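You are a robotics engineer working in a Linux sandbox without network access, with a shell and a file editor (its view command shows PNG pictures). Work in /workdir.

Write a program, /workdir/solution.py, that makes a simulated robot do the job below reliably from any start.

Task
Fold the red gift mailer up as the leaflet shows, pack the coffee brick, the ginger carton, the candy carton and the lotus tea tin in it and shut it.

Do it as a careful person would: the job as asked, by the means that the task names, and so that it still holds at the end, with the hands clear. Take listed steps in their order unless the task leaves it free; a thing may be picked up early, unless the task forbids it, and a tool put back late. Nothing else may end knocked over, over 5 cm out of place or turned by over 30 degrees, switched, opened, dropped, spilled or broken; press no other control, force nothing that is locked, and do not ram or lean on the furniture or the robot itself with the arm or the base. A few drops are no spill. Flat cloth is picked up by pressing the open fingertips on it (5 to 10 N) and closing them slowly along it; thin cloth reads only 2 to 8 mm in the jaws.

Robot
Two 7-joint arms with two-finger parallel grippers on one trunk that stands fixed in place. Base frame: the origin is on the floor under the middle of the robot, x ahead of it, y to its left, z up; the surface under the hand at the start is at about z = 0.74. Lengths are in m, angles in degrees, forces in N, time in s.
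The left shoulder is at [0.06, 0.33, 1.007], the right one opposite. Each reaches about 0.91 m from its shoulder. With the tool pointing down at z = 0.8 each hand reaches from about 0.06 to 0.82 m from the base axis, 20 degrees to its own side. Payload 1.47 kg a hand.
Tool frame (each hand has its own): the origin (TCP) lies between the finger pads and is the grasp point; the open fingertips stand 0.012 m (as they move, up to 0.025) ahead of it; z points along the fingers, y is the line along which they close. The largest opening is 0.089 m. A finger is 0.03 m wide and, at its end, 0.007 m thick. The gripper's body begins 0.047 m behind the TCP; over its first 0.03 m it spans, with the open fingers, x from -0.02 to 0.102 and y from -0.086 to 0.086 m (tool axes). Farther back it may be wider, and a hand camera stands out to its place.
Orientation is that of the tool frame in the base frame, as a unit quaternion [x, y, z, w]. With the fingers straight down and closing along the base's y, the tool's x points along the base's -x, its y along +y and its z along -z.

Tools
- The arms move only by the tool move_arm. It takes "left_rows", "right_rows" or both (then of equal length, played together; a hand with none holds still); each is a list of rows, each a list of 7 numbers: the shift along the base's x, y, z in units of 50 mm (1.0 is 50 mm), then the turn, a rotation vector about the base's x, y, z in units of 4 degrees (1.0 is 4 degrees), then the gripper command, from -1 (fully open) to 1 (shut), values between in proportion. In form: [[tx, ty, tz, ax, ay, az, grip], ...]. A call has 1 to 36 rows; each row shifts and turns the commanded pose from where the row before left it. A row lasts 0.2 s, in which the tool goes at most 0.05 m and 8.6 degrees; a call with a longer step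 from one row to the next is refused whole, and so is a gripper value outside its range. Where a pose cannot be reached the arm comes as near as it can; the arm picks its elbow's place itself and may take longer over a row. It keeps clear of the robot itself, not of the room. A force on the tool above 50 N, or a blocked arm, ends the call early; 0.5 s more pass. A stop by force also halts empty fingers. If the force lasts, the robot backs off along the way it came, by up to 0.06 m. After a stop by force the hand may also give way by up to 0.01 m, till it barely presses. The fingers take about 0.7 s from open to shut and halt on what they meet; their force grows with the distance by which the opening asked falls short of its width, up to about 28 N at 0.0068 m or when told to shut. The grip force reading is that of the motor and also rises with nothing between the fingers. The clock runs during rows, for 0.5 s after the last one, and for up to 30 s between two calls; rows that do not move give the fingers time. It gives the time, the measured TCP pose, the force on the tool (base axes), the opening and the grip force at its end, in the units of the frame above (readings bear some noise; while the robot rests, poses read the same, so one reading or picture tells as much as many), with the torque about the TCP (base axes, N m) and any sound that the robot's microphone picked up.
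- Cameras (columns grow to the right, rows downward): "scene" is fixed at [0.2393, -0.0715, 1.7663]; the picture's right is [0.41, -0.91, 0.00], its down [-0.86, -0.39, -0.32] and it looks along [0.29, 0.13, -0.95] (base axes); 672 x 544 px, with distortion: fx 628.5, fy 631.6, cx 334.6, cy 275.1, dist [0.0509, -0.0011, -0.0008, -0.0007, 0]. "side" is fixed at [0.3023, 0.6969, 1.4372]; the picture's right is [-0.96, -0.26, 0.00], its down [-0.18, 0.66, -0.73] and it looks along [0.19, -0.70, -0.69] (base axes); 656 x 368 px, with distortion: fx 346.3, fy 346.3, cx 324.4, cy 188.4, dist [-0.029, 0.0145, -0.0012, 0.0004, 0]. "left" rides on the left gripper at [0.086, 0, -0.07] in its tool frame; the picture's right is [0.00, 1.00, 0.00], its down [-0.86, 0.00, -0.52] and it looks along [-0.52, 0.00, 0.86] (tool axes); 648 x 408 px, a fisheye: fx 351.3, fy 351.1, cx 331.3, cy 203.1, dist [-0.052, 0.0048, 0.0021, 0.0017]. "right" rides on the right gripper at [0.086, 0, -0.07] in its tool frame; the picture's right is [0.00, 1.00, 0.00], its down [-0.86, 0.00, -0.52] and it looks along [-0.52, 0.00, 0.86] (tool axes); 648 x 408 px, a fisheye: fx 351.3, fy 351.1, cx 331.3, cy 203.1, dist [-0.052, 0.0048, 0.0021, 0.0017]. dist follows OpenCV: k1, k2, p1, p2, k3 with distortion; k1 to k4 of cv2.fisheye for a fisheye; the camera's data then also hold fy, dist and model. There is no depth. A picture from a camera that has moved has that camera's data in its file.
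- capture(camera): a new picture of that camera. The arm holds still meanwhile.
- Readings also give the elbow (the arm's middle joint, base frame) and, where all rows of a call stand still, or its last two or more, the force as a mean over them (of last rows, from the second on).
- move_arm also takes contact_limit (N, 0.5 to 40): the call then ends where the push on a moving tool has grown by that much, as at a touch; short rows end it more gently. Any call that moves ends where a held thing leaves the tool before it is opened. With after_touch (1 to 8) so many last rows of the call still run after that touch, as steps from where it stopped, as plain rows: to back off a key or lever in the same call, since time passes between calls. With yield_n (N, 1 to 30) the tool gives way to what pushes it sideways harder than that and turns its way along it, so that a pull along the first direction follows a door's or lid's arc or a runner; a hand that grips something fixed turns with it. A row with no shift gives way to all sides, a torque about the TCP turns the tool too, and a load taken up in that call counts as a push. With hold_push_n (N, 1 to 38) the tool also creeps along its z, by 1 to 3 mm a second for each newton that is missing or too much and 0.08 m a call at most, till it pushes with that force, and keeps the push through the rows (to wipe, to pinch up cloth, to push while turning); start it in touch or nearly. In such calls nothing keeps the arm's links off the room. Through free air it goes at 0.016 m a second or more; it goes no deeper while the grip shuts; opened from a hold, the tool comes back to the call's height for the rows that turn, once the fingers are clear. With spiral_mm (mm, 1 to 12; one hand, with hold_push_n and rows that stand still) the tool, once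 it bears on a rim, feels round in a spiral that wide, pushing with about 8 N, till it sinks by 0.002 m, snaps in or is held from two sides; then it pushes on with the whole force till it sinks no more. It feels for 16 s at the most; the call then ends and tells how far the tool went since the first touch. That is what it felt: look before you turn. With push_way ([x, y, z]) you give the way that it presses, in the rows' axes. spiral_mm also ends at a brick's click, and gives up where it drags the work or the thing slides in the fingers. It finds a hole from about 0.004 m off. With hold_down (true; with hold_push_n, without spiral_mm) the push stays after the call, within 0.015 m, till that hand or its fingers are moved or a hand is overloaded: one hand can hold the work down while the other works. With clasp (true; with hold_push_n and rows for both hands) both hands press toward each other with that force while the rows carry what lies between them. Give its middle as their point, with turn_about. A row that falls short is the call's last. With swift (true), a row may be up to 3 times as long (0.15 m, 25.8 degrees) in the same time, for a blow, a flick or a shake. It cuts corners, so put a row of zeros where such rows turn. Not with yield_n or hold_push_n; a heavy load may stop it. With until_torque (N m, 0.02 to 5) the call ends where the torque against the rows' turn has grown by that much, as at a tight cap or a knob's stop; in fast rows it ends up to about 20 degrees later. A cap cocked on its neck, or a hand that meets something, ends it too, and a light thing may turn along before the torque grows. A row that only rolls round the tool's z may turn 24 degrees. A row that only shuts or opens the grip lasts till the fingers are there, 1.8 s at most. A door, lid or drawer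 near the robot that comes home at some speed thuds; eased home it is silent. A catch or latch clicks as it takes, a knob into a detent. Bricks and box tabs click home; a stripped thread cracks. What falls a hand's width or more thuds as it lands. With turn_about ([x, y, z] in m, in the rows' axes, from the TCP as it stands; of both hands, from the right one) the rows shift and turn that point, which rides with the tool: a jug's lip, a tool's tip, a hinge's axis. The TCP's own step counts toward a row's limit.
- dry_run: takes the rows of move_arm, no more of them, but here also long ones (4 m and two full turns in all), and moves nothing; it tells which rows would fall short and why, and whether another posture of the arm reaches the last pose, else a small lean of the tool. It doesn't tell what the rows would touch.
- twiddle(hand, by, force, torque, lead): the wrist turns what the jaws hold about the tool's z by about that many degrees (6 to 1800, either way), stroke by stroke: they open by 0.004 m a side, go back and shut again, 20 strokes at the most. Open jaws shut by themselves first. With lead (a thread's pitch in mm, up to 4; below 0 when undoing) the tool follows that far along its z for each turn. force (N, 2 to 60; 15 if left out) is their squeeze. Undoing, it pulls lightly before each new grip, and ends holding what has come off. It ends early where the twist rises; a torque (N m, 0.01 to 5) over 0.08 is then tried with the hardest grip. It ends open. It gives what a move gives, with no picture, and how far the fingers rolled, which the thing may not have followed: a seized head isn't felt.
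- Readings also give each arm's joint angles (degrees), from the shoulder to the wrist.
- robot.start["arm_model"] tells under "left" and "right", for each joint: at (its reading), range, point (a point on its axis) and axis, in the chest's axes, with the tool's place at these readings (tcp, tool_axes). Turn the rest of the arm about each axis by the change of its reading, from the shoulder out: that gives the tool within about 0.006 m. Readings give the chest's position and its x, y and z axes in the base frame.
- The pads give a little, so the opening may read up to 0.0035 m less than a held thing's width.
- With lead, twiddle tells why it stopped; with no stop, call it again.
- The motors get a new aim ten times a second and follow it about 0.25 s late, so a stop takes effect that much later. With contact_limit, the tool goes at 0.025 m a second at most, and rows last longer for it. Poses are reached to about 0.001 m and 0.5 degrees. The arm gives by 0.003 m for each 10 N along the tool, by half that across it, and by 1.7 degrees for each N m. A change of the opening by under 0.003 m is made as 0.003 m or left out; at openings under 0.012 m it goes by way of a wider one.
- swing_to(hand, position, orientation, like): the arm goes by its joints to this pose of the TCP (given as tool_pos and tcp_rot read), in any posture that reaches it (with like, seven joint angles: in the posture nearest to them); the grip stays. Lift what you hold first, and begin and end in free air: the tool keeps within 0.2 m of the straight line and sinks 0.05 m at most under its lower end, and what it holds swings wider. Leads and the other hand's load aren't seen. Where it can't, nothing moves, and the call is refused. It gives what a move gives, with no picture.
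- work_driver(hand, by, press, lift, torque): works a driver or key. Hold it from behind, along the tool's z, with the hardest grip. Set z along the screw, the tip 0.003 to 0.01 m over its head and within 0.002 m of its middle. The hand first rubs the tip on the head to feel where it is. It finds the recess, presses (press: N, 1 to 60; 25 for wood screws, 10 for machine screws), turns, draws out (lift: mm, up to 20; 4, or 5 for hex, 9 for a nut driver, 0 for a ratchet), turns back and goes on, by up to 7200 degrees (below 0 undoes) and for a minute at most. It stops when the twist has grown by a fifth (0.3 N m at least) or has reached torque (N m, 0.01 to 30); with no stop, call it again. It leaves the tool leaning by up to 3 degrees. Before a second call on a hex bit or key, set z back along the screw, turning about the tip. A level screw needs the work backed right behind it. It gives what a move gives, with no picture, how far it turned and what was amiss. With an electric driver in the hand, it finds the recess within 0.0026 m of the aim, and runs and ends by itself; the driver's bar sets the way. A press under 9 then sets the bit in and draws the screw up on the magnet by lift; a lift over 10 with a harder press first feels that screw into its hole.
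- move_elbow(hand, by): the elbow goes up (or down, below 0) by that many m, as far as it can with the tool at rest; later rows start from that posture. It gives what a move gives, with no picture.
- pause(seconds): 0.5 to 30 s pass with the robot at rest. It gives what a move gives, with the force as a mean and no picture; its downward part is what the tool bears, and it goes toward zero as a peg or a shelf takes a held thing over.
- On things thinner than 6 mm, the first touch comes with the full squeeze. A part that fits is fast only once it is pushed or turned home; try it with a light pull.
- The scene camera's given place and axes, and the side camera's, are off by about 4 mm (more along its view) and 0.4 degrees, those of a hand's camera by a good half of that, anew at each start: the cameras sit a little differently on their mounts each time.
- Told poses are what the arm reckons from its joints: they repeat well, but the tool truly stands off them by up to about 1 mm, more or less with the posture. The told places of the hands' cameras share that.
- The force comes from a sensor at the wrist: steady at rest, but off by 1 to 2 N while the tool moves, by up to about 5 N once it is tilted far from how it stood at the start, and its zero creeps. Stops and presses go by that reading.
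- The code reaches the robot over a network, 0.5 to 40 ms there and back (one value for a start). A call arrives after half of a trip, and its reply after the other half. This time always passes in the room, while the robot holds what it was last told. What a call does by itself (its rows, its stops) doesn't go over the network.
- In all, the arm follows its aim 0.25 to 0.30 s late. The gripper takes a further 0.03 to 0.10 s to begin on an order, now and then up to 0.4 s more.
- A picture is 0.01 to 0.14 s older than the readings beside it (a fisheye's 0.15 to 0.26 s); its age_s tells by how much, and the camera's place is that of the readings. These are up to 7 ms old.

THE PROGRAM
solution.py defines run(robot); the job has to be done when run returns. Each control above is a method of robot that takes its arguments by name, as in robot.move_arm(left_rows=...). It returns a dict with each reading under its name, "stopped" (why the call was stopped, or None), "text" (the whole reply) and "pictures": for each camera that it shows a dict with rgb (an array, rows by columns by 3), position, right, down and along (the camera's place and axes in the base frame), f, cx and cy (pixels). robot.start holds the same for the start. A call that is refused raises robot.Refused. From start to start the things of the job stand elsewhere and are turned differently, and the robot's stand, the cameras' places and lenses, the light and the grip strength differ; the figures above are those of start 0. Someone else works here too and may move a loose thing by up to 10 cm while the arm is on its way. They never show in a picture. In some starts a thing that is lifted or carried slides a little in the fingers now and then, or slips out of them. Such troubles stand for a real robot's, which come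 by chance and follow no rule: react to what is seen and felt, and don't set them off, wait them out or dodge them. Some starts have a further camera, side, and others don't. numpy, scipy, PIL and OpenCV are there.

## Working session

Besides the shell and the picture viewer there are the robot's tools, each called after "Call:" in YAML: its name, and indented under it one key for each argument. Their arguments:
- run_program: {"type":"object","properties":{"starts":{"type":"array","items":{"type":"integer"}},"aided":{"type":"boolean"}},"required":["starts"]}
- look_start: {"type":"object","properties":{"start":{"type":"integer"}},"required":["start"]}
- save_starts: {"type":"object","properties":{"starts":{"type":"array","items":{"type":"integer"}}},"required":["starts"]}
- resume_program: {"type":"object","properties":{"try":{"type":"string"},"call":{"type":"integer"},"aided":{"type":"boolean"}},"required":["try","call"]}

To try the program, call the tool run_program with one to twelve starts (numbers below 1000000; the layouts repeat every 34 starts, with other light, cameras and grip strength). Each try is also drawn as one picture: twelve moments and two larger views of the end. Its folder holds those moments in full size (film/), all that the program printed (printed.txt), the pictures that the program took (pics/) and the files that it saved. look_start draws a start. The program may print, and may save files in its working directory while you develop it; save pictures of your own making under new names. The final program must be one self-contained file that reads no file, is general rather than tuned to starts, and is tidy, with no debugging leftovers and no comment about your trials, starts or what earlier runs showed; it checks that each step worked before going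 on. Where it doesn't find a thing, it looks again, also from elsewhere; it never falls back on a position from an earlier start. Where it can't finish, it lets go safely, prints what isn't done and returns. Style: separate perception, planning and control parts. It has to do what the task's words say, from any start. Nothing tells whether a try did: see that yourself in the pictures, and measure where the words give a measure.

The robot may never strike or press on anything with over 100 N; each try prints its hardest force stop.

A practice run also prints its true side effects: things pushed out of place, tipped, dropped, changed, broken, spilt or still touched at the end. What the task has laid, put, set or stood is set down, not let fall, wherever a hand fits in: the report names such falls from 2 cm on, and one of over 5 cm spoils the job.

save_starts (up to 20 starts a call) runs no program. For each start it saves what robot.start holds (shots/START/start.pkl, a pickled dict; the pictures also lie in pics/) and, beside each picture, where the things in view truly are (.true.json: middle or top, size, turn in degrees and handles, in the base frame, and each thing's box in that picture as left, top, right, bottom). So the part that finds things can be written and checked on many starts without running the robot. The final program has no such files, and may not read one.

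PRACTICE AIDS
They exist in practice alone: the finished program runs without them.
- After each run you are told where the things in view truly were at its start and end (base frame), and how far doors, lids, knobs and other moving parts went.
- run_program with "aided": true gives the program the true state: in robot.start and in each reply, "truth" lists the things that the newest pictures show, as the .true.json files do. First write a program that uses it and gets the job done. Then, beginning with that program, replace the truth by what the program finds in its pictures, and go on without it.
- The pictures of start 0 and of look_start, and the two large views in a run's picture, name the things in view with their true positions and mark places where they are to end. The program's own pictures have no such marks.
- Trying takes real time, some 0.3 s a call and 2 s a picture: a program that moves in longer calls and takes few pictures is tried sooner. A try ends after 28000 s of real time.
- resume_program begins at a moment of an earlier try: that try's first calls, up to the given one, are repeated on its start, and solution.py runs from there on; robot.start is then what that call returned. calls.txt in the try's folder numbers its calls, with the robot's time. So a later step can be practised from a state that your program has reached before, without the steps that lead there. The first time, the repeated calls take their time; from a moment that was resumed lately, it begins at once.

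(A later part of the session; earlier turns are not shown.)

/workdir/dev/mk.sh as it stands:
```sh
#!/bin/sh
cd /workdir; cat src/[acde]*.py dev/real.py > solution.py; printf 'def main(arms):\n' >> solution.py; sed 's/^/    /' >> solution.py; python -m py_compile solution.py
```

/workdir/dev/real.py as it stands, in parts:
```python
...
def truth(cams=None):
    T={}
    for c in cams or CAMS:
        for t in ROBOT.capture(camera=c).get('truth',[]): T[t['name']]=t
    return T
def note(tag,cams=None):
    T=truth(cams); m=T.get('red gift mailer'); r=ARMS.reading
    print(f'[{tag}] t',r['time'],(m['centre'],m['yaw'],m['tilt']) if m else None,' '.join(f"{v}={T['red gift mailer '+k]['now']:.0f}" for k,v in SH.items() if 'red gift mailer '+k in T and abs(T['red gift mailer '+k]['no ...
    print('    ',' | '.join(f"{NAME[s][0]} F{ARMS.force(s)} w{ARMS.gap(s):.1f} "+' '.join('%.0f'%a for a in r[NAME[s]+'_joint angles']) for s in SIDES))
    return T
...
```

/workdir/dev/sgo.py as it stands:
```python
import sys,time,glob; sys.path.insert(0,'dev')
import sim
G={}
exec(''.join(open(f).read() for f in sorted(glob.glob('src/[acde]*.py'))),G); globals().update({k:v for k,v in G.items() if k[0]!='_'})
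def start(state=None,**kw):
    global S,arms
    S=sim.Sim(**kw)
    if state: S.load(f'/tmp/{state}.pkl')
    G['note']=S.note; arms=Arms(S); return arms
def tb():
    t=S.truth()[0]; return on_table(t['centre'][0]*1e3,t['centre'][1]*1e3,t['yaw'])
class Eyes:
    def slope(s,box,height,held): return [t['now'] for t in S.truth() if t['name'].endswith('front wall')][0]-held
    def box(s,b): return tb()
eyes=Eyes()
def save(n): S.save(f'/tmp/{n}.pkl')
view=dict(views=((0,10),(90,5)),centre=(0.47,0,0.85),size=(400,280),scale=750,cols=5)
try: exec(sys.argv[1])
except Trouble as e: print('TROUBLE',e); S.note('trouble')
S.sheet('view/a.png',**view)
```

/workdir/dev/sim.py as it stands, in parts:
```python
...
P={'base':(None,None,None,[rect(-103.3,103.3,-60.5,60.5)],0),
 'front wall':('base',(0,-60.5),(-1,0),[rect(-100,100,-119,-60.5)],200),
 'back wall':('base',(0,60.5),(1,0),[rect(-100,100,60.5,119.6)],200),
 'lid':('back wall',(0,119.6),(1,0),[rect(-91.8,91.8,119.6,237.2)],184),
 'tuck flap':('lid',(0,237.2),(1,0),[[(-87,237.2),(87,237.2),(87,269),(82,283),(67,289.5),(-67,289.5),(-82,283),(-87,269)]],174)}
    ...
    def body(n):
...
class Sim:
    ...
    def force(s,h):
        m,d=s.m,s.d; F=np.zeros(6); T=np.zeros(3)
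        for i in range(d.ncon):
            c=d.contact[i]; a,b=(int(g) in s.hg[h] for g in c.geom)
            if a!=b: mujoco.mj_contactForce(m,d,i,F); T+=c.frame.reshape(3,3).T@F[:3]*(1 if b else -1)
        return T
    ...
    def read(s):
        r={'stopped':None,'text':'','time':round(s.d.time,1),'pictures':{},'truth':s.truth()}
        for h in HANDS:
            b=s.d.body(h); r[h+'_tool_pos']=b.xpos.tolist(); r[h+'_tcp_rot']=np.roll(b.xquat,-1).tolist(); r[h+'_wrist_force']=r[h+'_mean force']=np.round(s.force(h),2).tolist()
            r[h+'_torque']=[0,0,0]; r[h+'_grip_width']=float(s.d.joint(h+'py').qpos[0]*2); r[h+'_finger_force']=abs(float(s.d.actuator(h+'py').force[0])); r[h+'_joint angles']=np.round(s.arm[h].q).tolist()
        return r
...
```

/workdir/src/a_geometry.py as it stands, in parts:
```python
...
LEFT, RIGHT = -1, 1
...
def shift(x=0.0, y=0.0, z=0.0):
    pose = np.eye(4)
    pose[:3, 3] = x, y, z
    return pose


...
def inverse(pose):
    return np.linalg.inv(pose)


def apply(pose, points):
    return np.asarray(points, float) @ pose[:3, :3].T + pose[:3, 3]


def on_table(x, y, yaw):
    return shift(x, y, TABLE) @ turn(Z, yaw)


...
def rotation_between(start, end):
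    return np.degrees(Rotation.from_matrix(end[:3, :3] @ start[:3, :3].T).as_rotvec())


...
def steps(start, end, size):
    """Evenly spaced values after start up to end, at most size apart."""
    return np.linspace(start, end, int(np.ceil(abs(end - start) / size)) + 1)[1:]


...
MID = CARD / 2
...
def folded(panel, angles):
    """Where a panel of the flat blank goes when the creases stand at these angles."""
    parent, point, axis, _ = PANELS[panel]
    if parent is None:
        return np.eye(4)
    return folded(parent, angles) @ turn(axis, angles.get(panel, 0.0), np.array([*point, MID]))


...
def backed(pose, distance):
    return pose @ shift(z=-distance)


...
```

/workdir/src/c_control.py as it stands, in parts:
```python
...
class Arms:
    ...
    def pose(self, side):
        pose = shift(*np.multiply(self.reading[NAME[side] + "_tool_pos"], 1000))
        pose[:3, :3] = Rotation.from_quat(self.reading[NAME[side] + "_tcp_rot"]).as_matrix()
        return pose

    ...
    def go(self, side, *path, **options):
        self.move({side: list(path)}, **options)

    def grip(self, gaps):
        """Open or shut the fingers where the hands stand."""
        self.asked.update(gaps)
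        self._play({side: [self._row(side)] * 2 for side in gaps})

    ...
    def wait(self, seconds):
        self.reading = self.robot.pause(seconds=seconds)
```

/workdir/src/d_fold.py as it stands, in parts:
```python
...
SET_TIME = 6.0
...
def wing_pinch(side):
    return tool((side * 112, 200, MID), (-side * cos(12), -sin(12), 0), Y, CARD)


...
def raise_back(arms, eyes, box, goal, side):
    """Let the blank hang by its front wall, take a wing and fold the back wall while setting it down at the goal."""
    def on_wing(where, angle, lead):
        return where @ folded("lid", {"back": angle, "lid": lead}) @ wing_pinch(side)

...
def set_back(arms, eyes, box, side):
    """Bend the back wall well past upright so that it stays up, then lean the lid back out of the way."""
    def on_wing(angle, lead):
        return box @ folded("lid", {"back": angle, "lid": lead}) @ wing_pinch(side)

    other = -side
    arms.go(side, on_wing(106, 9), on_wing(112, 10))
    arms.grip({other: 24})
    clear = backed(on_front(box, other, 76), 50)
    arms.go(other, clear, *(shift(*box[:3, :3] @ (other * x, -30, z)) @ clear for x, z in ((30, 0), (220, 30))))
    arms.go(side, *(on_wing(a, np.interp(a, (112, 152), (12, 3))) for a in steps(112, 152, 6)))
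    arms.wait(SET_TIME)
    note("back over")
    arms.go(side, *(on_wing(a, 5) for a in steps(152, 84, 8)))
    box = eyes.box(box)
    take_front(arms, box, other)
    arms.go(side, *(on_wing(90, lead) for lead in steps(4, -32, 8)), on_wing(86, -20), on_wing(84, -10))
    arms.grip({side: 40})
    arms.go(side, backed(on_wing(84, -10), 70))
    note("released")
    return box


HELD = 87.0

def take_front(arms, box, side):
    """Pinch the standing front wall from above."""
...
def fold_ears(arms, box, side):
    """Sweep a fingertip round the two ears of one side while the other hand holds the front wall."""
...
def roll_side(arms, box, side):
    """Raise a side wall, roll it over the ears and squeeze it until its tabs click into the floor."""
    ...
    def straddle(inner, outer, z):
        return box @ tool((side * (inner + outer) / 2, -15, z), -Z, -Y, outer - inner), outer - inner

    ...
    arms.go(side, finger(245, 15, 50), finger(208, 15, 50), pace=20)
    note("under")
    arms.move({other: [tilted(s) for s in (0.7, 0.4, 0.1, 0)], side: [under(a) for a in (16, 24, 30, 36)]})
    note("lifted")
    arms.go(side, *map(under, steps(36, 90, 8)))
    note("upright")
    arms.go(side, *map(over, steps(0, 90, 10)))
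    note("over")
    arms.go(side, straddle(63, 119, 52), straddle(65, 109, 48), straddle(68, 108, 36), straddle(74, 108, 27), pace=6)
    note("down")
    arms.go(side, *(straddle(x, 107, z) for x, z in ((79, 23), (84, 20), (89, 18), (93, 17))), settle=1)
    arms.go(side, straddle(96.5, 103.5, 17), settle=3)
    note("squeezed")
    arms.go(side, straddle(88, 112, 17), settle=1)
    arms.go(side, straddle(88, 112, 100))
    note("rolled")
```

```bash
cd /workdir; head -20 runs/032_start0/printed.txt; ls runs/032_start0/pics | tr '\n' ' '; tail -32 runs/032_start0/calls.txt | cut -c1-120
```

```text
[hang] t 69.2 ([0.427, 0.04, 0.933], -93.0, 17) F=43 rf=-16
     l F[-0.5 -0.1 -1. ] w2.9 12 -41 37 150 4 42 131 | r F[0.1 1.  0. ] w60.0 136 -73 -129 83 38 78 -18
[at wing] t 70.6 ([0.427, 0.039, 0.934], -93.0, 17) F=43 rf=-16
     l F[ 0.1 -0.3 -1. ] w2.9 12 -41 37 150 4 42 131 | r F[ 0.4  0.5 -0.3] w60.0 140 -71 -127 89 43 70 -20
[back up] t 77.1 ([0.51, 0.002, 0.743], -90.0, 2) F=78 B=95 L=12
     l F[-2.9  2.8  1.2] w2.9 21 15 18 134 -33 24 157 | r F[ 3.  -1.1  1. ] w3.2 108 -74 -104 129 17 32 -131
[back over] t 90.1 ([0.501, 0.006, 0.741], -89.0, 0) F=79 L=15 rf=-16 rb=-12 rw=2
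     l F[ 0.1  0.  -0.1] w24.0 13 -25 2 162 -6 30 110 | r F[-0.1 -0.2  8. ] w3.2 88 -100 -121 146 -22 20 -169
[released] t 101.4 ([0.503, 0.005, 0.742], -88.0, 0) F=87 B=80
     l F[ 0.3  0.1 -0.2] w2.9 36 11 -4 139 56 23 72 | r F[ 0.3  0.7 -0.3] w40.0 118 -74 -109 100 12 60 -91
[back ear] t 112.6 ([0.503, 0.005, 0.742], -88.0, 0) F=87 B=78 rf=-16 rb=137
     l F[ 0.5  0.3 -0. ] w2.9 36 11 -4 139 56 23 73 | r F[-0.2  0.1  0.1] w0.0 124 -77 -112 124 -45 28 -150
[front ear] t 123.4 ([0.503, 0.005, 0.742], -88.0, 0) F=87 B=77 rf=136 rb=77
     l F[-0.5  0.3  0. ] w2.9 36 11 -4 139 56 23 73 | r F[ 0.8 -0.3  0.4] w0.0 142 -47 -114 124 -50 41 -122
[ears] t 125.1 ([0.503, 0.005, 0.742], -88.0, 0) F=87 rf=77 rb=77
     l F[ 0.2  0.  -0.2] w2.9 36 11 -4 139 56 23 73 | r F[-0.1 -0.3  0.4] w0.0 122 -41 -96 129 -42 48 -130
[under] t 128.0 ([0.508, 0.008, 0.771], -87.0, 16) F=89 B=75 Lo=2 rf=77
     l F[ 0.  -0.1  0.3] w2.9 29 15 -9 126 47 52 81 | r F[ 0.2  0.3 -0.1] w0.0 95 -88 -107 130 -51 48 -161
[lifted] t 129.4 ([0.504, 0.005, 0.742], -88.0, 1) F=86 Ro=31 Rt=9 Ri=8 rf=78 rb=77
     l F[ 1.1 -0.1  1.7] w2.9 36 11 -4 139 56 23 73 | r F[-0.4 -0.3 -0.9] w0.0 98 -79 -100 133 -52 48 -150
055_side.json 055_side.png 056_scene.json 056_scene.png 058_side.json 058_side.png 062_side.json 062_side.png 070_side.json 070_side.png 072_scene.json 072_scene.png 081_side.json 081_side.png 087_side.json 087_side.png 092_side.json 092_side.png 094_side.json 094_side.png 098_side.json 098_side.png 100_side.json 100_side.png 102_side.json 102_side.png 105_side.json 105_side.png 107_side.json 107_side.png 110_side.json 110_side.png 115_side.json 115_side.png 116_side.json 116_side.png 117_scene.json 117_scene.png 118_right.json 118_right.png 62 101.4 s capture
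63 105.1 s move_arm
64 109.1 s move_arm
65 112.6 s pause
66 112.6 s capture
67 115.7 s move_arm
68 119.9 s move_arm
69 123.4 s pause
70 123.4 s capture
71 125.1 s move_arm
72 125.1 s capture
73 126.9 s move_arm
74 128.0 s move_arm
75 128.0 s capture
76 129.4 s move_arm
77 129.4 s capture
78 131.3 s move_arm
79 131.3 s capture
80 133.7 s move_arm
81 133.7 s capture
82 135.6 s move_arm
83 135.6 s capture
84 137.2 s move_arm
85 138.5 s move_arm
86 138.5 s capture
87 141.1 s move_arm
88 141.9 s move_arm
89 142.7 s move_arm
90 142.7 s capture
91 142.7 s capture
92 142.7 s capture
93 142.7 s capture
```

```bash
cd /workdir; cat > dev/crop.py <<'EOF'
import sys,cv2,numpy as np,glob
# crop.py run x0 y0 x1 y1 scale cols name...
run=glob.glob(f'runs/{sys.argv[1]}*')[0]; x0,y0,x1,y1=map(int,sys.argv[2:6]); k=float(sys.argv[6]); cols=int(sys.argv[7])
ims=[]
for n in sys.argv[8:]:
    f=(glob.glob(f'{run}/pics/{n}*.png')+glob.glob(f'{run}/film/{n}*'))[0]; im=cv2.resize(cv2.imread(f)[y0:y1,x0:x1],None,fx=k,fy=k,interpolation=cv2.INTER_CUBIC); cv2.putText(im,n,(4,16),0,.6,(255,255,0),1); ims.append(im)
ims+=[ims[0]*0]*(-len(ims)%cols)
cv2.imwrite('view/c.png',np.vstack([np.hstack(ims[i:i+cols]) for i in range(0,len(ims),cols)]))
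EOF
python dev/crop.py 032 240 80 400 230 3 4 102 105 107 110; ls runs/032_start0/film
```

```text
00_58s.png
01_66s.png
02_77s.png
03_84s.png
04_90s.png
05_99s.png
06_105s.png
07_120s.png
08_127s.png
09_134s.png
10_143s.png
11_143s.png
```

View /workdir/view/c.png

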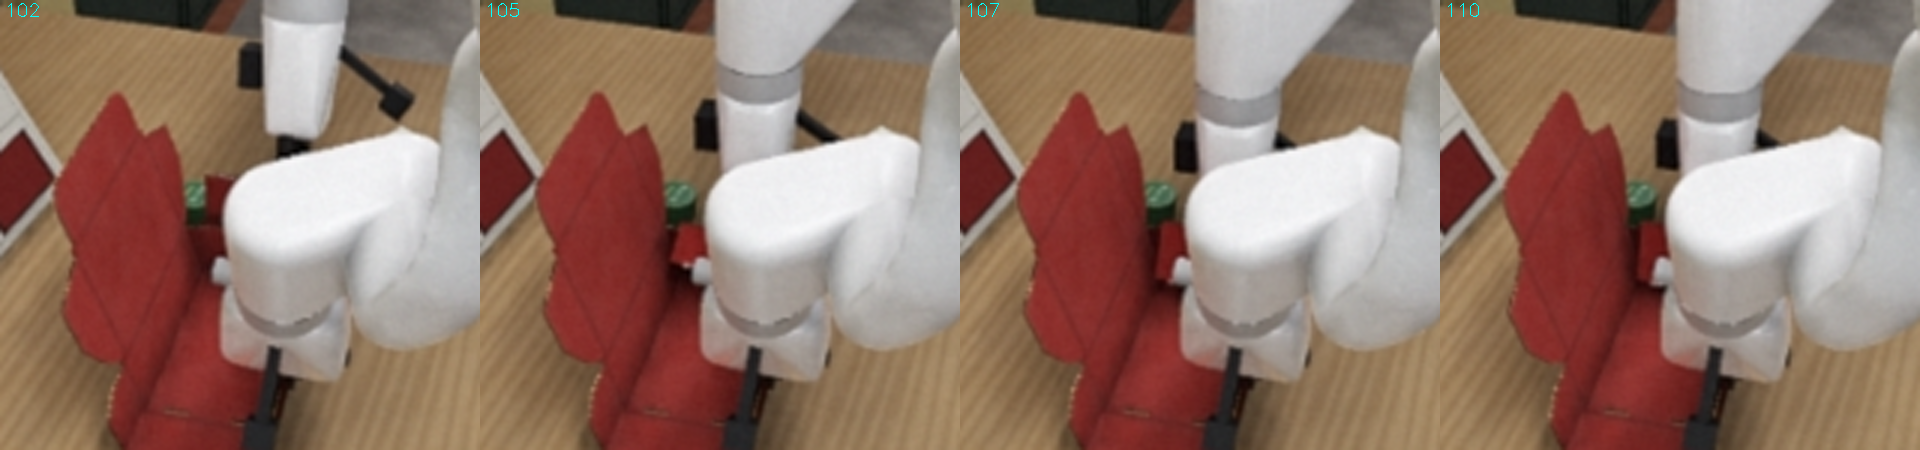

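View /workdir/runs/032_start0/pics/118_right.png

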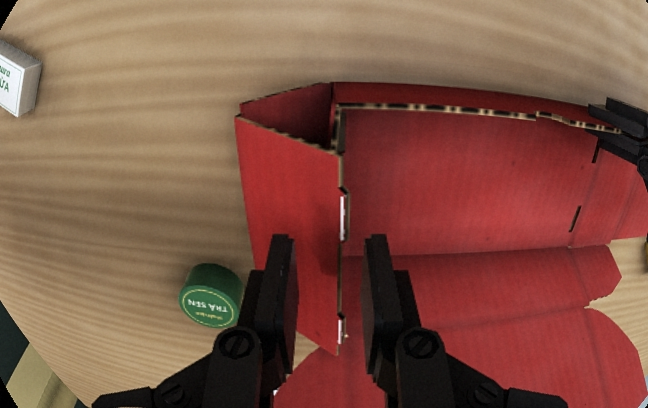

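```bash
cd /workdir; cat > /tmp/s2.py <<'EOF'
start('front'); box=on_table(430,0,-90); goal=on_table(510,0,-90); raise_back(arms,eyes,box,goal,RIGHT); save('up')
def rel():
    b=S.d.body('lid'); P=np.eye(4); P[:3,:3]=b.xmat.reshape(3,3); P[:3,3]=b.xpos*1e3; P=P@shift(z=-MID)
    E=inverse(P)@arms.pose(RIGHT)@inverse(wing_pinch(RIGHT)); print('grip err',np.round(apply(E,(112,200,MID))-(112,200,MID),1),np.round(rotation_between(np.eye(4),E),1),'arm',np.round(arms.pose(RIGHT)[:3,3]-arms.aim[RIGHT][:3,3],1),np.round(rotation_between(arms.aim[RIGHT],arms.pose(RIGHT)),1),arms.force(RIGHT))
rel(); old=G['note']
def n(t): old(t); rel()
G['note']=n; set_back(arms,eyes,goal,RIGHT)
EOF
python dev/sgo.py "$(cat /tmp/s2.py)" | grep -v '^       L'; python dev/crop.py 032 200 60 460 260 3 2 058; cat runs/032_start0/pics/058_side.json | head -c 300; ls runs/032_start0
```

```text
[at wing] [0.4246, 0.0001, 0.9275] -89.9 23 F=37 B=-2 rf=3 lock [] gap 151
       l.padm-F:28.2, l.padp-F:28.1
[back up] [0.5086, 0.0003, 0.7418] -90.2 0 F=77 B=97 L=11 rf=3 lock [] gap 100
       l.padm-F:30.7, l.padp-F:27.9, r.padm-rw:28.1, r.padp-rw:29.4
grip err [ 0.3  0.5 -0. ] [-0.   0.1  0.1] arm [ 0.8 -0.3  0.5] [ 0.  -0.2 -0.2] [ 1.99 -0.82  1.27]
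[back over] [0.5083, 0.0003, 0.7413] -90.0 0 F=77 B=142 L=16 rf=3 rb=-5 lb=-5 lock [] gap 100
       l.padm-F:29.1, l.padp-F:27.0, r.padm-rw:26.9, r.padp-rw:34.1, r.ribm-rf:0.2
grip err [0.4 0.6 0.4] [-1.5 -0.8 -0.1] arm [ 1.5 -0.1  4.4] [ 0.8 -1.5 -0.3] [ 3.88 -0.25 11.2 ]
[released] [0.5082, 0.0008, 0.7414] -89.9 0 F=87 B=79 L=-6 rf=3 lock [] gap 100
       l.padm-F:29.3, l.padp-F:27.9, r.padm-rw:28.1, r.padp-rw:33.8
grip err [68.9 13.9  6.1] [0.7 0.  0. ] arm [-0.  0. -0.] [-0.  0. -0.] [0. 0. 0.]
{"position": [0.3023, 0.6969, 1.4372], "right": [-0.9644, -0.2646, 0.0], "down": [-0.1813, 0.661, -0.7281], "along": [0.1926, -0.7022, -0.6854], "f": 346.3, "cx": 324.4, "cy": 188.4, "fy": 346.3, "dist": [-0.029, 0.0145, -0.0012, 0.0004, 0], "model": "radial", "age_s": 0.115}calls.txt
film
film.png
pics
printed.txt
solution.py
```

View /workdir/runs/032_start0/film/04_90s.png

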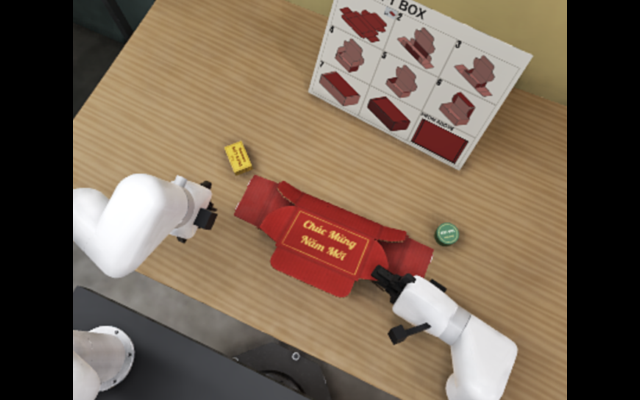

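```bash
cd /workdir; python - <<'EOF'
s=open('src/d_fold.py').read()
i=s.index('    arms.go(side, *(on_wing(a, np.interp(a, (112, 152)'); j=s.index('    note("released")')
s=s[:i]+'''    arms.go(side, *(on_wing(a, np.interp(a, (112, 122, DEEP), (10, 10, 128 - DEEP))) for a in steps(112, DEEP, 5)))
    arms.wait(SET_TIME)
    note("back over",['scene','side'])
    arms.go(side, *(on_wing(a, np.interp(a, (90, DEEP), (-12, 128 - DEEP))) for a in steps(DEEP, 90, 8)))
    box = eyes.box(box)
    take_front(arms, box, other)
    arms.grip({side: 40})
    arms.go(side, backed(on_wing(90, -12), 70))
'''+s[j:]
s=s.replace('HELD = 87.0','HELD = 88.0\nDEEP = 165')
open('src/d_fold.py','w').write(s)
EOF
python dev/sgo.py "$(cat /tmp/s2.py)"; head -56 runs/032_start0/calls.txt | tail -19
```

```text
[at wing] [0.4246, 0.0001, 0.9275] -89.9 23 F=37 B=-2 rf=3 lock [] gap 151
       l.padm-F:28.2, l.padp-F:28.1
       L -111..-19 -77..-62 63..109 76..149 43..82 33..125 82..109 | R 98..131 -96..-61 -109..-77 74..142 -57..12 58..79 -140..17 low 97
[back up] [0.5086, 0.0003, 0.7418] -90.2 0 F=77 B=97 L=11 rf=3 lock [] gap 100
       l.padm-F:30.7, l.padp-F:27.9, r.padm-rw:28.1, r.padp-rw:29.4
       L -82..-19 -71..-37 63..100 109..140 41..80 56..85 83..109 | R 105..132 -93..-84 -109..-98 82..129 -5..12 31..69 -114..0 low 102
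grip err [ 0.3  0.5 -0. ] [-0.   0.1  0.1] arm [ 0.8 -0.3  0.5] [ 0.  -0.2 -0.2] [ 1.99 -0.82  1.27]
38 65.8 s move_arm
39 69.2 s move_arm
40 69.2 s capture
41 69.2 s capture
42 70.6 s move_arm
43 70.6 s capture
44 71.9 s move_arm
45 77.1 s move_arm
46 77.1 s capture
47 78.0 s move_arm
48 79.3 s move_arm
49 81.6 s move_arm
50 83.6 s move_arm
51 90.1 s pause
52 90.1 s capture
53 92.4 s move_arm
54 92.4 s capture
55 93.8 s move_arm
56 94.9 s move_armTraceback (most recent call last):
  File "/workdir/dev/sgo.py", line 18, in <module>
    try: exec(sys.argv[1])
         ~~~~^^^^^^^^^^^^^
  File "<string>", line 7, in <module>
  File "<string>", line 413, in set_back
TypeError: n() takes 1 positional argument but 2 were given
```

```bash
cd /workdir; sed -i 's/def n(t):/def n(t,c=None):/' /tmp/s2.py; python dev/sgo.py "$(cat /tmp/s2.py)" | tail -8
dev/mk.sh <<'EOF'
global CAMS
CAMS=['side']
goal=on_table(510,0,-90)
box=set_back(arms,eyes,goal,RIGHT)
note('r',['scene'])
fold_ears(arms,box,RIGHT)
note('end',['side','scene','right'])
EOF
```

```text
[back over] [0.5087, 0.0003, 0.7413] -89.5 0 F=77 B=141 rf=3 rb=-4 lb=-4 rw=4 lock [] gap 100
       l.padm-F:29.1, l.padp-F:27.0, r.padm-rw:26.9, r.padp-rw:34.7
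       L -60..-43 -71..-48 63..97 129..158 56..80 48..60 65..88 | R 93..105 -95..-85 -114..-103 129..143 -23..-5 23..31 -134..-114 low 109
grip err [ 0.5 -0.1  1.9] [-10.6  -1.   -0.3] arm [-2.9 -0.8  7.8] [ 0.9 -1.7 -0.1] [-7.33 -1.9  19.72]
[released] [0.5006, 0.0011, 0.7415] -89.7 0 F=88 B=79 L=-4 rf=3 lock [] gap 100
       l.padm-F:28.0, l.padp-F:28.1, r.padm-rw:28.0, r.padp-rw:33.9
       L -58..-17 -48..18 48..87 141..158 24..59 11..48 65..94 | R 93..118 -95..-80 -114..-103 108..143 -23..5 23..54 -133..-88
grip err [69.9 12.3 17.4] [3.7 0.1 0. ] arm [ 0.  0. -0.] [ 0.  0. -0.] [0. 0. 0.]
```

Call:
resume_program:
  try: "032_start0"
  call: 46
  aided: true

```text
start 0: the program ran to its end; ended at 124 s after 30 calls; force stops 0; side effects: tet box front is still touched; picture: runs/033_start0/film.png
truly, at the start (base frame, m): red gift mailer middle [0.429, 0.037, 0.741], turned -93.0 degrees; coffee brick middle [0.416, 0.361, 0.753], turned -22.0 degrees; red gift mailer inside top [0.433, 0.037, 0.743], turned -93.0 degrees; ginger carton middle [0.571, 0.282, 0.752], turned -132.0 degrees; candy carton middle [0.409, -0.353, 0.751], turned 60.0 degrees; lotus tea tin middle [0.6, -0.232, 0.753], turned 126.0 degrees; red gift mailer right inner wall middle [0.419, -0.161, 0.741], turned to 0.0 degrees (shut 90.0, open 0.0); red gift mailer right wall top middle [0.421, -0.129, 0.741], turned to 0.0 degrees (shut 90.0, open 0.0); red gift mailer right outer wall middle [0.422, -0.096, 0.741], turned to -0.0 degrees (shut 90.0, open 0.0); red gift mailer right front ear middle [0.334, -0.086, 0.741], turned to -0.0 degrees (shut 90.0, open 0.0); red gift mailer right back ear middle [0.511, -0.094, 0.741], turned to 0.0 degrees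 (shut 90.0, open 0.0); red gift mailer left wall top middle [0.437, 0.202, 0.741], turned to 0.0 degrees (shut 90.0, open 0.0); red gift mailer left inner wall middle [0.438, 0.235, 0.741], turned to 0.0 degrees (shut 90.0, open 0.0); red gift mailer left outer wall middle [0.435, 0.17, 0.741], turned to -0.0 degrees (shut 90.0, open 0.0); red gift mailer left front ear middle [0.346, 0.168, 0.741], turned to -0.0 degrees (shut 90.0, open 0.0); red gift mailer left back ear middle [0.524, 0.159, 0.741], turned to 0.0 degrees (shut 90.0, open 0.0)
truly, at the end (base frame, m): red gift mailer middle [0.499, 0.011, 0.743], turned -91.0 degrees; coffee brick middle [0.416, 0.361, 0.753], turned -22.0 degrees; red gift mailer inside top [0.503, 0.011, 0.745], turned -91.0 degrees; ginger carton middle [0.571, 0.282, 0.752], turned -132.0 degrees; candy carton middle [0.409, -0.353, 0.751], turned 60.0 degrees; lotus tea tin middle [0.569, -0.233, 0.753], turned 125.0 degrees; red gift mailer left front ear middle [0.439, 0.139, 0.774], turned to -0.9 degrees (shut 90.0, open 0.0); red gift mailer front wall middle [0.437, 0.012, 0.773], turned to 87.0 degrees (shut 90.0, open 0.0); red gift mailer right front ear middle [0.462, -0.093, 0.772], turned to 81.0 degrees (shut 90.0, open 0.0); red gift mailer left outer wall middle [0.501, 0.144, 0.745], turned to -0.0 degrees (shut 90.0, open 0.0); red gift mailer right back ear middle [0.537, -0.095, 0.774], turned to 78.2 degrees (shut 90.0, open 0.0); red gift mailer right outer wall middle [0.497, -0.122, 0.742], turned to 0.8 degrees (shut 90.0, open 0.0); red gift mailer right lid wing middle [0.58, -0.105, 0.858], turned to -0.6 degrees (shut 90.0, open 0.0); red gift mailer right wall top middle [0.496, -0.154, 0.742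], turned to -0.0 degrees (shut 90.0, open 0.0); red gift mailer left wall top middle [0.501, 0.177, 0.745], turned to 0.1 degrees (shut 90.0, open 0.0); red gift mailer right inner wall middle [0.496, -0.187, 0.742], turned to -0.0 degrees (shut 90.0, open 0.0)
truly, parts that move: red gift mailer right inner wall turns from 90 (shut) to 0 (open) degrees: 0 at the start, 0 to 0 on the way, -0 at the end; red gift mailer right wall top turns from 90 (shut) to 0 (open) degrees: 0 at the start, 0 to 0 on the way, -0 at the end; red gift mailer right outer wall turns from 90 (shut) to 0 (open) degrees: -0 at the start, -0 to 1.1 on the way, 0.8 at the end; red gift mailer right front ear turns from 90 (shut) to 0 (open) degrees: -0 at the start, -16.3 to 143.3 on the way, 81 at the end; red gift mailer right back ear turns from 90 (shut) to 0 (open) degrees: 0 at the start, -20.8 to 138.4 on the way, 78.2 at the end; red gift mailer left wall top turns from 90 (shut) to 0 (open) degrees: 0 at the start, 0 to 0.1 on the way, 0.1 at the end; red gift mailer left inner wall turns from 90 (shut) to 0 (open) degrees: 0 at the start, 0 to 0 on the way, 0 at the end; red gift mailer left outer wall turns from 90 (shut) to 0 (open) degrees: -0 at the start, -0 to 0.8 on the way, -0 at the end
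[back over] t 90.9 ([0.499, 0.01, 0.742], -87.0, 0) F=80 L=-10 rf=-16 rb=-21 rw=5
     l F[ 0.  -0.  -0.1] w24.0 13 -25 2 162 -6 29 111 | r F[-4.  -1.  16.1] w6.7 98 -84 -111 144 8 22 -156
[released] t 100.3 ([0.499, 0.011, 0.743], -91.0, 1) F=87 B=78 rb=-7 lb=-7
     l F[-0.3  0.   0.1] w2.9 36 11 -6 139 54 26 70 | r F[ 0.3  1.1 -0.3] w40.0 114 -65 -111 112 24 55 -102
[r] t 100.3 ([0.499, 0.011, 0.743], -91.0, 1) F=87 B=78 rb=-7 lb=-7
     l F[-0.3  0.   0.1] w2.9 36 11 -6 139 54 26 70 | r F[ 0.3  1.1 -0.3] w40.0 114 -65 -111 112 24 55 -102
[back ear] t 111.7 ([0.499, 0.012, 0.743], -91.0, 1) F=87 B=82 rf=-16 rb=138
     l F[0.4 0.3 0. ] w2.9 36 11 -6 139 55 25 70 | r F[-0.2  0.1  0.1] w0.0 126 -73 -114 127 -45 21 -146
[front ear] t 122.7 ([0.499, 0.011, 0.743], -91.0, 1) F=87 B=81 rf=143 rb=78
     l F[-0.4  0.5 -0.1] w2.9 36 11 -6 139 54 26 70 | r F[ 0.6 -0.4  0.3] w0.0 146 -43 -117 125 -47 38 -118
[ears] t 124.4 ([0.499, 0.011, 0.743], -91.0, 1) F=87 rf=81 rb=78
     l F[ 0.1 -0.3  0.2] w2.9 36 11 -6 139 54 26 70 | r F[0.4 0.1 0.2] w0.0 123 -36 -97 132 -38 44 -127
[end] t 124.4 ([0.499, 0.011, 0.743], -91.0, 1) F=87 rf=81 rb=78
     l F[ 0.1 -0.3  0.2] w2.9 36 11 -6 139 54 26 70 | r F[0.4 0.1 0.2] w0.0 123 -36 -97 132 -38 44 -127
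```

```bash
cd /workdir; sed -n '46,56p' runs/033_start0/calls.txt; dev/mk.sh <<'EOF'
global CAMS
CAMS=['side']
box=on_table(510,0,-90); side=RIGHT
def on_wing(angle, lead): return box @ folded("lid", {"back": angle, "lid": lead}) @ wing_pinch(side)
arms.asked[RIGHT]=0; arms.aim[RIGHT]=arms.pose(RIGHT)
T=truth(['right','left','scene','side']); print({k:(v['centre'],v.get('now')) for k,v in T.items() if 'lid' in k or 'back' in k})
arms.go(side, *(on_wing(a, np.interp(a, (90, DEEP), (-12, 128 - DEEP))) for a in steps(160, 112, 8)))
note('112',['side','scene'])
arms.grip({side: 60})
arms.go(side, backed(on_wing(105, -17), 70))
note('free',['side','scene'])
arms.wait(15)
note('later',['scene','side'])
EOF
```

```text
46 77.1 s capture
47 78.0 s move_arm
48 79.4 s move_arm
49 81.7 s move_arm
50 84.4 s move_arm
51 90.9 s pause
52 90.9 s capture
53 90.9 s capture
54 93.5 s move_arm
55 93.5 s capture
56 94.8 s move_arm
```

Call:
resume_program:
  try: "033_start0"
  call: 51
  aided: true

```text
start 0: the program ran to its end; ended at 96 s after 10 calls; force stops 0; side effects: none; picture: runs/034_start0/film.png
truly, at the start (base frame, m): red gift mailer middle [0.429, 0.037, 0.741], turned -93.0 degrees; coffee brick middle [0.416, 0.361, 0.753], turned -22.0 degrees; red gift mailer inside top [0.433, 0.037, 0.743], turned -93.0 degrees; ginger carton middle [0.571, 0.282, 0.752], turned -132.0 degrees; candy carton middle [0.409, -0.353, 0.751], turned 60.0 degrees; lotus tea tin middle [0.6, -0.232, 0.753], turned 126.0 degrees; red gift mailer right inner wall middle [0.419, -0.161, 0.741], turned to 0.0 degrees (shut 90.0, open 0.0); red gift mailer right wall top middle [0.421, -0.129, 0.741], turned to 0.0 degrees (shut 90.0, open 0.0); red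 gift mailer right outer wall middle [0.422, -0.096, 0.741], turned to -0.0 degrees (shut 90.0, open 0.0); red gift mailer right front ear middle [0.334, -0.086, 0.741], turned to -0.0 degrees (shut 90.0, open 0.0); red gift mailer right back ear middle [0.511, -0.094, 0.741], turned to 0.0 degrees (shut 90.0, open 0.0); red gift mailer left wall top middle [0.437, 0.202, 0.741], turned to 0.0 degrees (shut 90.0, open 0.0); red gift mailer left inner wall middle [0.438, 0.235, 0.741], turned to 0.0 degrees (shut 90.0, open 0.0); red gift mailer left outer wall middle [0.435, 0.17, 0.741], turned to -0.0 degrees (shut 90.0, open 0.0); red gift mailer left front ear middle [0.346, 0.168, 0.741], turned to -0.0 degrees (shut 90.0, open 0.0); red gift mailer left back ear middle [0.524, 0.159, 0.741], turned to 0.0 degrees (shut 90.0, open 0.0)
truly, at the end (base frame, m): red gift mailer middle [0.494, 0.003, 0.741], turned -86.0 degrees; coffee brick middle [0.416, 0.361, 0.753], turned -22.0 degrees; red gift mailer inside top [0.498, 0.003, 0.743], turned -86.0 degrees; ginger carton middle [0.571, 0.282, 0.752], turned -132.0 degrees; candy carton middle [0.409, -0.353, 0.751], turned 60.0 degrees; lotus tea tin middle [0.6, -0.232, 0.753], turned 126.0 degrees; red gift mailer right lid wing middle [0.587, -0.104, 0.858], turned to 1.5 degrees (shut 90.0, open 0.0); red gift mailer right back ear middle [0.571, -0.118, 0.769], turned to -6.9 degrees (shut 90.0, open 0.0); red gift mailer right inner wall middle [0.509, -0.195, 0.743], turned to 0.0 degrees (shut 90.0, open 0.0); red gift mailer left front ear middle [0.418, 0.124, 0.769], turned to -1.0 degrees (shut 90.0, open 0.0); red gift mailer left inner wall middle [0.479, 0.201, 0.742], turned to -0.1 degrees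 (shut 90.0, open 0.0); red gift mailer right wall top middle [0.506, -0.162, 0.742], turned to 0.0 degrees (shut 90.0, open 0.0); red gift mailer left wall top middle [0.481, 0.168, 0.742], turned to 0.1 degrees (shut 90.0, open 0.0); red gift mailer right outer wall middle [0.504, -0.13, 0.742], turned to 0.6 degrees (shut 90.0, open 0.0); red gift mailer left outer wall middle [0.484, 0.136, 0.742], turned to 0.0 degrees (shut 90.0, open 0.0); red gift mailer right front ear middle [0.431, -0.128, 0.768], turned to -16.2 degrees (shut 90.0, open 0.0)
truly, parts that move: red gift mailer right inner wall turns from 90 (shut) to 0 (open) degrees: 0 at the start, 0 to 0 on the way, 0 at the end; red gift mailer right wall top turns from 90 (shut) to 0 (open) degrees: 0 at the start, 0 to 0 on the way, 0 at the end; red gift mailer right outer wall turns from 90 (shut) to 0 (open) degrees: -0 at the start, -0 to 2.2 on the way, 0.6 at the end; red gift mailer right front ear turns from 90 (shut) to 0 (open) degrees: -0 at the start, -16.3 to -0 on the way, -16.2 at the end; red gift mailer right back ear turns from 90 (shut) to 0 (open) degrees: 0 at the start, -20.8 to 0.7 on the way, -6.9 at the end; red gift mailer left wall top turns from 90 (shut) to 0 (open) degrees: 0 at the start, 0 to 0.1 on the way, 0.1 at the end; red gift mailer left inner wall turns from 90 (shut) to 0 (open) degrees: 0 at the start, -0.1 to 0 on the way, -0.1 at the end; red gift mailer left outer wall turns from 90 (shut) to 0 (open) degrees: -0 at the start, -0 to 0.8 on the way, 0 at the end
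{'red gift mailer right lid wing': ([0.472, -0.105, 0.815], 5.4), 'red gift mailer right back ear': ([0.548, -0.112, 0.765], -20.8), 'red gift mailer lid': ([0.468, 0.009, 0.816], -9.7), 'red gift mailer left lid wing': ([0.461, 0.122, 0.817], 0.0)}
[112] t 92.9 ([0.498, 0.005, 0.745], -84.0, 2) B=113 L=-22 Ro=2 rf=-16 rb=-7 rw=5
     l F[-0.1 -0.1 -0.2] w24.0 13 -25 2 162 -6 29 111 | r F[-0.8  3.3  8.4] w3.2 114 -69 -108 122 22 41 -117
TROUBLE the right hand fell short of a pose by 8 mm and 2 degrees
[trouble] t 96.4 ([0.494, 0.003, 0.741], -86.0, 0) rf=-16 rb=-7
     l F[ 0.  -0.2 -0.2] w24.0 13 -25 2 162 -6 29 111 | r F[ 0.3  1.1 -0.2] w59.5 110 -66 -109 115 20 53 -110
```

```bash
cd /workdir; tail -8 runs/033_start0/calls.txt; python - <<'EOF'
s=open('src/d_fold.py').read()
s=s.replace('''    arms.go(side, straddle(63, 119, 52), straddle(65, 109, 48), straddle(68, 108, 36), straddle(74, 108, 27), pace=6)
    note("down")
    arms.go(side, *(straddle(x, 107, z) for x, z in ((79, 23), (84, 20), (89, 18), (93, 17))), settle=1)
''','''    for w in straddle(63, 119, 52), straddle(65, 109, 48), straddle(68, 108, 36), straddle(74, 108, 27), straddle(79,107,23), straddle(84,107,20), straddle(89,107,18), straddle(93,107,17):
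        arms.go(side, w, pace=6); note('d',['side','right'])
        if np.linalg.norm(arms.force(side))>30: return
''')
open('src/d_fold.py','w').write(s)
EOF
dev/mk.sh <<'EOF'
global CAMS
CAMS=['side','right']
arms.asked[LEFT]=0
box=on_table(499,11,-91)
roll_side(arms,box,RIGHT)
EOF
```

```text
69 119.2 s move_arm
70 122.7 s pause
71 122.7 s capture
72 124.4 s move_arm
73 124.4 s capture
74 124.4 s capture
75 124.5 s capture
76 124.5 s capture
```

Call:
resume_program:
  try: "033_start0"
  call: 72
  aided: true

```text
start 0: the program ran to its end; ended at 147 s after 44 calls; force stops 0; side effects: tet box front is still touched; picture: runs/035_start0/film.png
truly, at the start (base frame, m): red gift mailer middle [0.429, 0.037, 0.741], turned -93.0 degrees; coffee brick middle [0.416, 0.361, 0.753], turned -22.0 degrees; red gift mailer inside top [0.433, 0.037, 0.743], turned -93.0 degrees; ginger carton middle [0.571, 0.282, 0.752], turned -132.0 degrees; candy carton middle [0.409, -0.353, 0.751], turned 60.0 degrees; lotus tea tin middle [0.6, -0.232, 0.753], turned 126.0 degrees; red gift mailer right inner wall middle [0.419, -0.161, 0.741], turned to 0.0 degrees (shut 90.0, open 0.0); red gift mailer right wall top middle [0.421, -0.129, 0.741], turned to 0.0 degrees (shut 90.0, open 0.0); red gift mailer right outer wall middle [0.422, -0.096, 0.741], turned to -0.0 degrees (shut 90.0, open 0.0); red gift mailer right front ear middle [0.334, -0.086, 0.741], turned to -0.0 degrees (shut 90.0, open 0.0); red gift mailer right back ear middle [0.511, -0.094, 0.741], turned to 0.0 degrees (shut 90.0, open 0.0); red gift mailer left wall top middle [0.437, 0.202, 0.741], turned to 0.0 degrees (shut 90.0, open 0.0); red gift mailer left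 inner wall middle [0.438, 0.235, 0.741], turned to 0.0 degrees (shut 90.0, open 0.0); red gift mailer left outer wall middle [0.435, 0.17, 0.741], turned to -0.0 degrees (shut 90.0, open 0.0); red gift mailer left front ear middle [0.346, 0.168, 0.741], turned to -0.0 degrees (shut 90.0, open 0.0); red gift mailer left back ear middle [0.524, 0.159, 0.741], turned to 0.0 degrees (shut 90.0, open 0.0)
truly, at the end (base frame, m): red gift mailer middle [0.499, 0.012, 0.742], turned -91.0 degrees; coffee brick middle [0.416, 0.361, 0.753], turned -22.0 degrees; red gift mailer inside top [0.503, 0.012, 0.744], turned -91.0 degrees; ginger carton middle [0.571, 0.282, 0.752], turned -132.0 degrees; candy carton middle [0.409, -0.353, 0.751], turned 60.0 degrees; lotus tea tin middle [0.569, -0.233, 0.753], turned 125.0 degrees; red gift mailer right inner wall middle [0.498, -0.104, 0.809], turned to 68.5 degrees (shut 90.0, open 0.0); red gift mailer left front ear middle [0.439, 0.14, 0.772], turned to -1.0 degrees (shut 90.0, open 0.0); red gift mailer front wall middle [0.437, 0.013, 0.772], turned to 87.6 degrees (shut 90.0, open 0.0); red gift mailer right wall top middle [0.497, -0.129, 0.791], turned to 31.8 degrees (shut 90.0, open 0.0); red gift mailer right front ear middle [0.463, -0.09, 0.772], turned to 84.9 degrees (shut 90.0, open 0.0); red gift mailer right lid wing middle [0.578, -0.103, 0.859], turned to -0.6 degrees (shut 90.0, open 0.0); red gift mailer right outer wall middle [0.497, -0.11, 0.765], turned to 50.7 degrees (shut 90.0, open 0.0); red gift mailer left outer wall middle [0.501, 0.145, 0.743], turned to 0.7 degrees (shut 90.0, open 0.0); red gift mailer left wall top middle [0.501, 0.178, 0.743], turned to 0.5 degrees (shut 90.0, open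 0.0); red gift mailer lid middle [0.579, 0.011, 0.858], turned to -1.4 degrees (shut 90.0, open 0.0)
truly, parts that move: red gift mailer right inner wall turns from 90 (shut) to 0 (open) degrees: 0 at the start, 0 to 122.1 on the way, 68.5 at the end; red gift mailer right wall top turns from 90 (shut) to 0 (open) degrees: 0 at the start, 0 to 63.5 on the way, 31.8 at the end; red gift mailer right outer wall turns from 90 (shut) to 0 (open) degrees: -0 at the start, -0 to 90.5 on the way, 50.7 at the end; red gift mailer right front ear turns from 90 (shut) to 0 (open) degrees: -0 at the start, -16.2 to 143.3 on the way, 84.9 at the end; red gift mailer right back ear turns from 90 (shut) to 0 (open) degrees: 0 at the start, -20.8 to 138.4 on the way, 80.1 at the end; red gift mailer left wall top turns from 90 (shut) to 0 (open) degrees: 0 at the start, 0 to 0.5 on the way, 0.5 at the end; red gift mailer left inner wall turns from 90 (shut) to 0 (open) degrees: 0 at the start, 0 to 0.3 on the way, 0.3 at the end; red gift mailer left outer wall turns from 90 (shut) to 0 (open) degrees: -0 at the start, -0 to 2.3 on the way, 0.7 at the end
43], -91.0, 1) F=88 B=77 Ro=32 Rt=8 Ri=8 rf=81 rb=78 lb=-6
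     l F[0.7 1.4 0.8] w3.2 35 11 -6 139 54 26 70 | r F[-0.3 -0.4 -0.4] w0.0 98 -72 -102 138 -47 40 -150
[upright] t 131.4 ([0.499, 0.012, 0.743], -91.0, 1) F=88 Ro=86 Rt=7 Ri=6 rf=89 rb=88 lb=-6
     l F[ 0.2  0.7 -0.4] w2.9 35 11 -6 139 54 27 70 | r F[ 0.4 -1.1  0. ] w0.0 122 -46 -93 129 -45 49 -123
[over] t 133.8 ([0.499, 0.012, 0.743], -91.0, 1) F=88 Ro=89 Rt=64 Ri=31 rf=90 rb=97
     l F[ 0.4 -0.3 -1.1] w2.9 36 11 -6 139 53 26 71 | r F[-1.1  0.3  4.1] w56.3 145 -43 -107 119 -50 58 -115
[d] t 134.8 ([0.499, 0.012, 0.743], -91.0, 1) F=88 Ro=90 Rt=55 Ri=54 rf=90 rb=97
     l F[ 1.  -1.6 -1.3] w2.9 36 11 -6 139 54 26 71 | r F[-0.4  0.   4.4] w56.8 146 -43 -109 119 -51 57 -114
[d] t 136.1 ([0.499, 0.013, 0.743], -91.0, 1) F=88 Ro=88 Rt=54 Ri=65 rf=89 rb=92
     l F[ 0.4  0.7 -0.6] w2.9 36 11 -6 139 54 26 71 | r F[-0.3 -0.4  3.2] w43.5 148 -43 -110 118 -50 56 -115
[d] t 137.0 ([0.499, 0.013, 0.743], -91.0, 1) F=88 B=77 Ro=89 Rt=49 Ri=84 rf=90 rb=91
     l F[ 0.4  0.4 -0.4] w2.9 36 11 -6 139 54 26 71 | r F[-0.3  1.3  6.2] w40.8 148 -44 -111 119 -51 55 -114
[d] t 138.0 ([0.499, 0.013, 0.743], -91.0, 1) F=88 B=78 Ro=89 Rt=45 Ri=98 rf=90 rb=90
     l F[ 0.9 -0.1 -1.2] w2.9 36 11 -6 139 54 26 71 | r F[-2.7  2.2 13. ] w36.0 148 -44 -112 119 -52 54 -114
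[d] t 139.3 ([0.499, 0.013, 0.742], -91.0, 1) F=88 B=78 Ro=89 Rt=43 Ri=105 rf=90 rb=90
     l F[ 0.9  0.4 -2.3] w2.9 36 11 -6 139 54 26 70 | r F[-2.5 -0.9 17.9] w29.1 148 -44 -112 120 -52 54 -113
[d] t 140.6 ([0.499, 0.012, 0.743], -91.0, 1) F=88 B=79 Ro=89 Rt=44 Ri=110 rf=90 rb=89
     l F[ 0.2 -0.1 -1.3] w2.9 36 11 -6 139 54 26 71 | r F[-1.4  2.2 14.3] w25.9 148 -45 -112 120 -53 54 -113
[d] t 141.9 ([0.499, 0.012, 0.743], -91.0, 1) F=88 B=80 Ro=89 Rt=47 Ri=113 rf=90 rb=89
     l F[ 0.1 -0.8 -0.5] w2.9 36 11 -6 139 54 26 71 | r F[ 0.1  4.6 13.3] w22.1 148 -45 -113 120 -54 53 -113
[d] t 142.9 ([0.499, 0.012, 0.743], -91.0, 1) F=88 B=80 Ro=90 Rt=51 Ri=115 rf=90 rb=90
     l F[ 0.3 -1.6 -1. ] w3.2 36 11 -6 139 54 26 71 | r F[-0.6  4.1 12.8] w18.4 148 -45 -113 120 -54 53 -113
[squeezed] t 144.5 ([0.499, 0.012, 0.743], -91.0, 1) F=88 Ro=90 Rt=56 Ri=122 rf=90 rb=90
     l F[ 0.3 -1.9 -0.4] w2.9 36 11 -6 139 54 26 71 | r F[-0.4  1.  10.4] w9.9 148 -45 -113 120 -54 53 -113
[rolled] t 147.2 ([0.499, 0.012, 0.742], -91.0, 1) F=88 Ro=51 Rt=32 Ri=68 rf=85 rb=80
     l F[ 0.5  0.2 -0.3] w2.9 36 11 -6 139 53 26 71 | r F[-0.1  0.1  0.3] w24.0 140 -40 -101 118 -45 62 -118
```

```bash
cd /workdir; grep -v '^     l' runs/031_start0/printed.txt; echo; grep -v '^     l' runs/030_start0/printed.txt; head -6 runs/035_start0/printed.txt; ls runs/035_start0/pics | tr '\n' ' '; for r in runs/0[012]*; do echo $r $(wc -l < $r/printed.txt); done | tr '\n' ';'
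```

```text
[hang] t 69.2 ([0.427, 0.04, 0.933], -93.0, 17) F=43 rf=-16
[at wing] t 70.7 ([0.427, 0.04, 0.934], -93.0, 17) F=43 rf=-16
[back up] t 77.7 ([0.481, 0.032, 0.743], -90.0, 2) F=78 B=95 L=13
[114] t 83.3 ([0.481, 0.032, 0.743], -90.0, 1) F=78 L=12 rf=-16
[set1] t 87.2 ([0.482, 0.032, 0.742], -90.0, 0) F=76 B=58 L=7 rf=-16
[114] t 97.3 ([0.481, 0.031, 0.742], -90.0, 0) F=76 L=11 rf=-16
[set2] t 100.9 ([0.481, 0.031, 0.742], -90.0, 0) F=76 B=63 L=3 rf=-16
[set3] t 114.4 ([0.481, 0.031, 0.742], -90.0, 0) F=76 B=70 L=3 rf=-16

[hang] t 69.1 ([0.427, 0.039, 0.913], -93.0, 17) F=43 rf=-16
[at wing] t 70.4 ([0.428, 0.039, 0.913], -93.0, 17) F=43 rf=-16
[back up] t 77.3 ([0.51, 0.001, 0.743], -90.0, 2) F=86 B=95 L=13
[back over] t 90.1 ([0.5, 0.006, 0.741], -89.0, 0) F=80 L=19 rf=-16 rb=-2
[repinch] t 94.6 ([0.501, 0.001, 0.742], -88.0, 0) F=104 B=80 L=9 rf=-16
[back free] t 98.0 ([0.501, 0.001, 0.741], -88.0, 0) F=110 B=78 L=9 rf=-16
[under] t 127.3 ([0.504, 0.016, 0.771], -90.0, 18) F=88 B=78 Lo=2 rf=81 lb=-6
     l F[-0.2 -0.3  0.3] w2.9 29 16 -11 124 45 55 79 | r F[ 0.1  0.4 -0.2] w0.0 95 -81 -110 135 -48 39 -161
[lifted] t 129.5 ([0.499, 0.012, 0.743], -91.0, 1) F=88 B=77 Ro=32 Rt=8 Ri=8 rf=81 rb=78 lb=-6
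     l F[0.7 1.4 0.8] w3.2 35 11 -6 139 54 26 70 | r F[-0.3 -0.4 -0.4] w0.0 98 -72 -102 138 -47 40 -150
[upright] t 131.4 ([0.499, 0.012, 0.743], -91.0, 1) F=88 Ro=86 Rt=7 Ri=6 rf=89 rb=88 lb=-6
     l F[ 0.2  0.7 -0.4] w2.9 35 11 -6 139 54 27 70 | r F[ 0.4 -1.1  0. ] w0.0 122 -46 -93 129 -45 49 -123
104_side.json 104_side.png 105_right.json 105_right.png 107_side.json 107_side.png 108_right.json 108_right.png 110_side.json 110_side.png 111_right.json 111_right.png 114_side.json 114_side.png 115_right.json 115_right.png 117_side.json 117_side.png 118_right.json 118_right.png 120_side.json 120_side.png 121_right.json 121_right.png 123_side.json 123_side.png 124_right.json 124_right.png 126_side.json 126_side.png 127_right.json 127_right.png 129_side.json 129_side.png 130_right.json 130_right.png 132_side.json 132_side.png 133_right.json 133_right.png 136_side.json 136_side.png 137_right.json 137_right.png 139_side.json 139_side.png 140_right.json 140_right.png 142_side.json 142_side.png 143_right.json 143_right.png 146_side.json 146_side.png 147_right.json 147_right.png runs/003_start0 62;runs/004_start0 44;runs/005_start0 31;runs/006_start0 31;runs/007_start0 35;runs/008_start0 21;runs/009_start0 22;runs/010_start0 12;runs/011_start0 16;runs/012_start0 33;runs/013_start0 11;runs/014_start0 12;runs/015_start0 17;runs/016_start16 34;runs/017_start16 28;runs/018_start0 27;runs/019_start0 25;runs/020_start0 15;runs/021_start0 34;runs/022_start0 22;runs/023_start0 23;runs/024_start0 15;runs/025_start0 7;runs/026_start0 8;runs/027_start0 24;runs/028_start0 18;runs/029_start0 12;
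```

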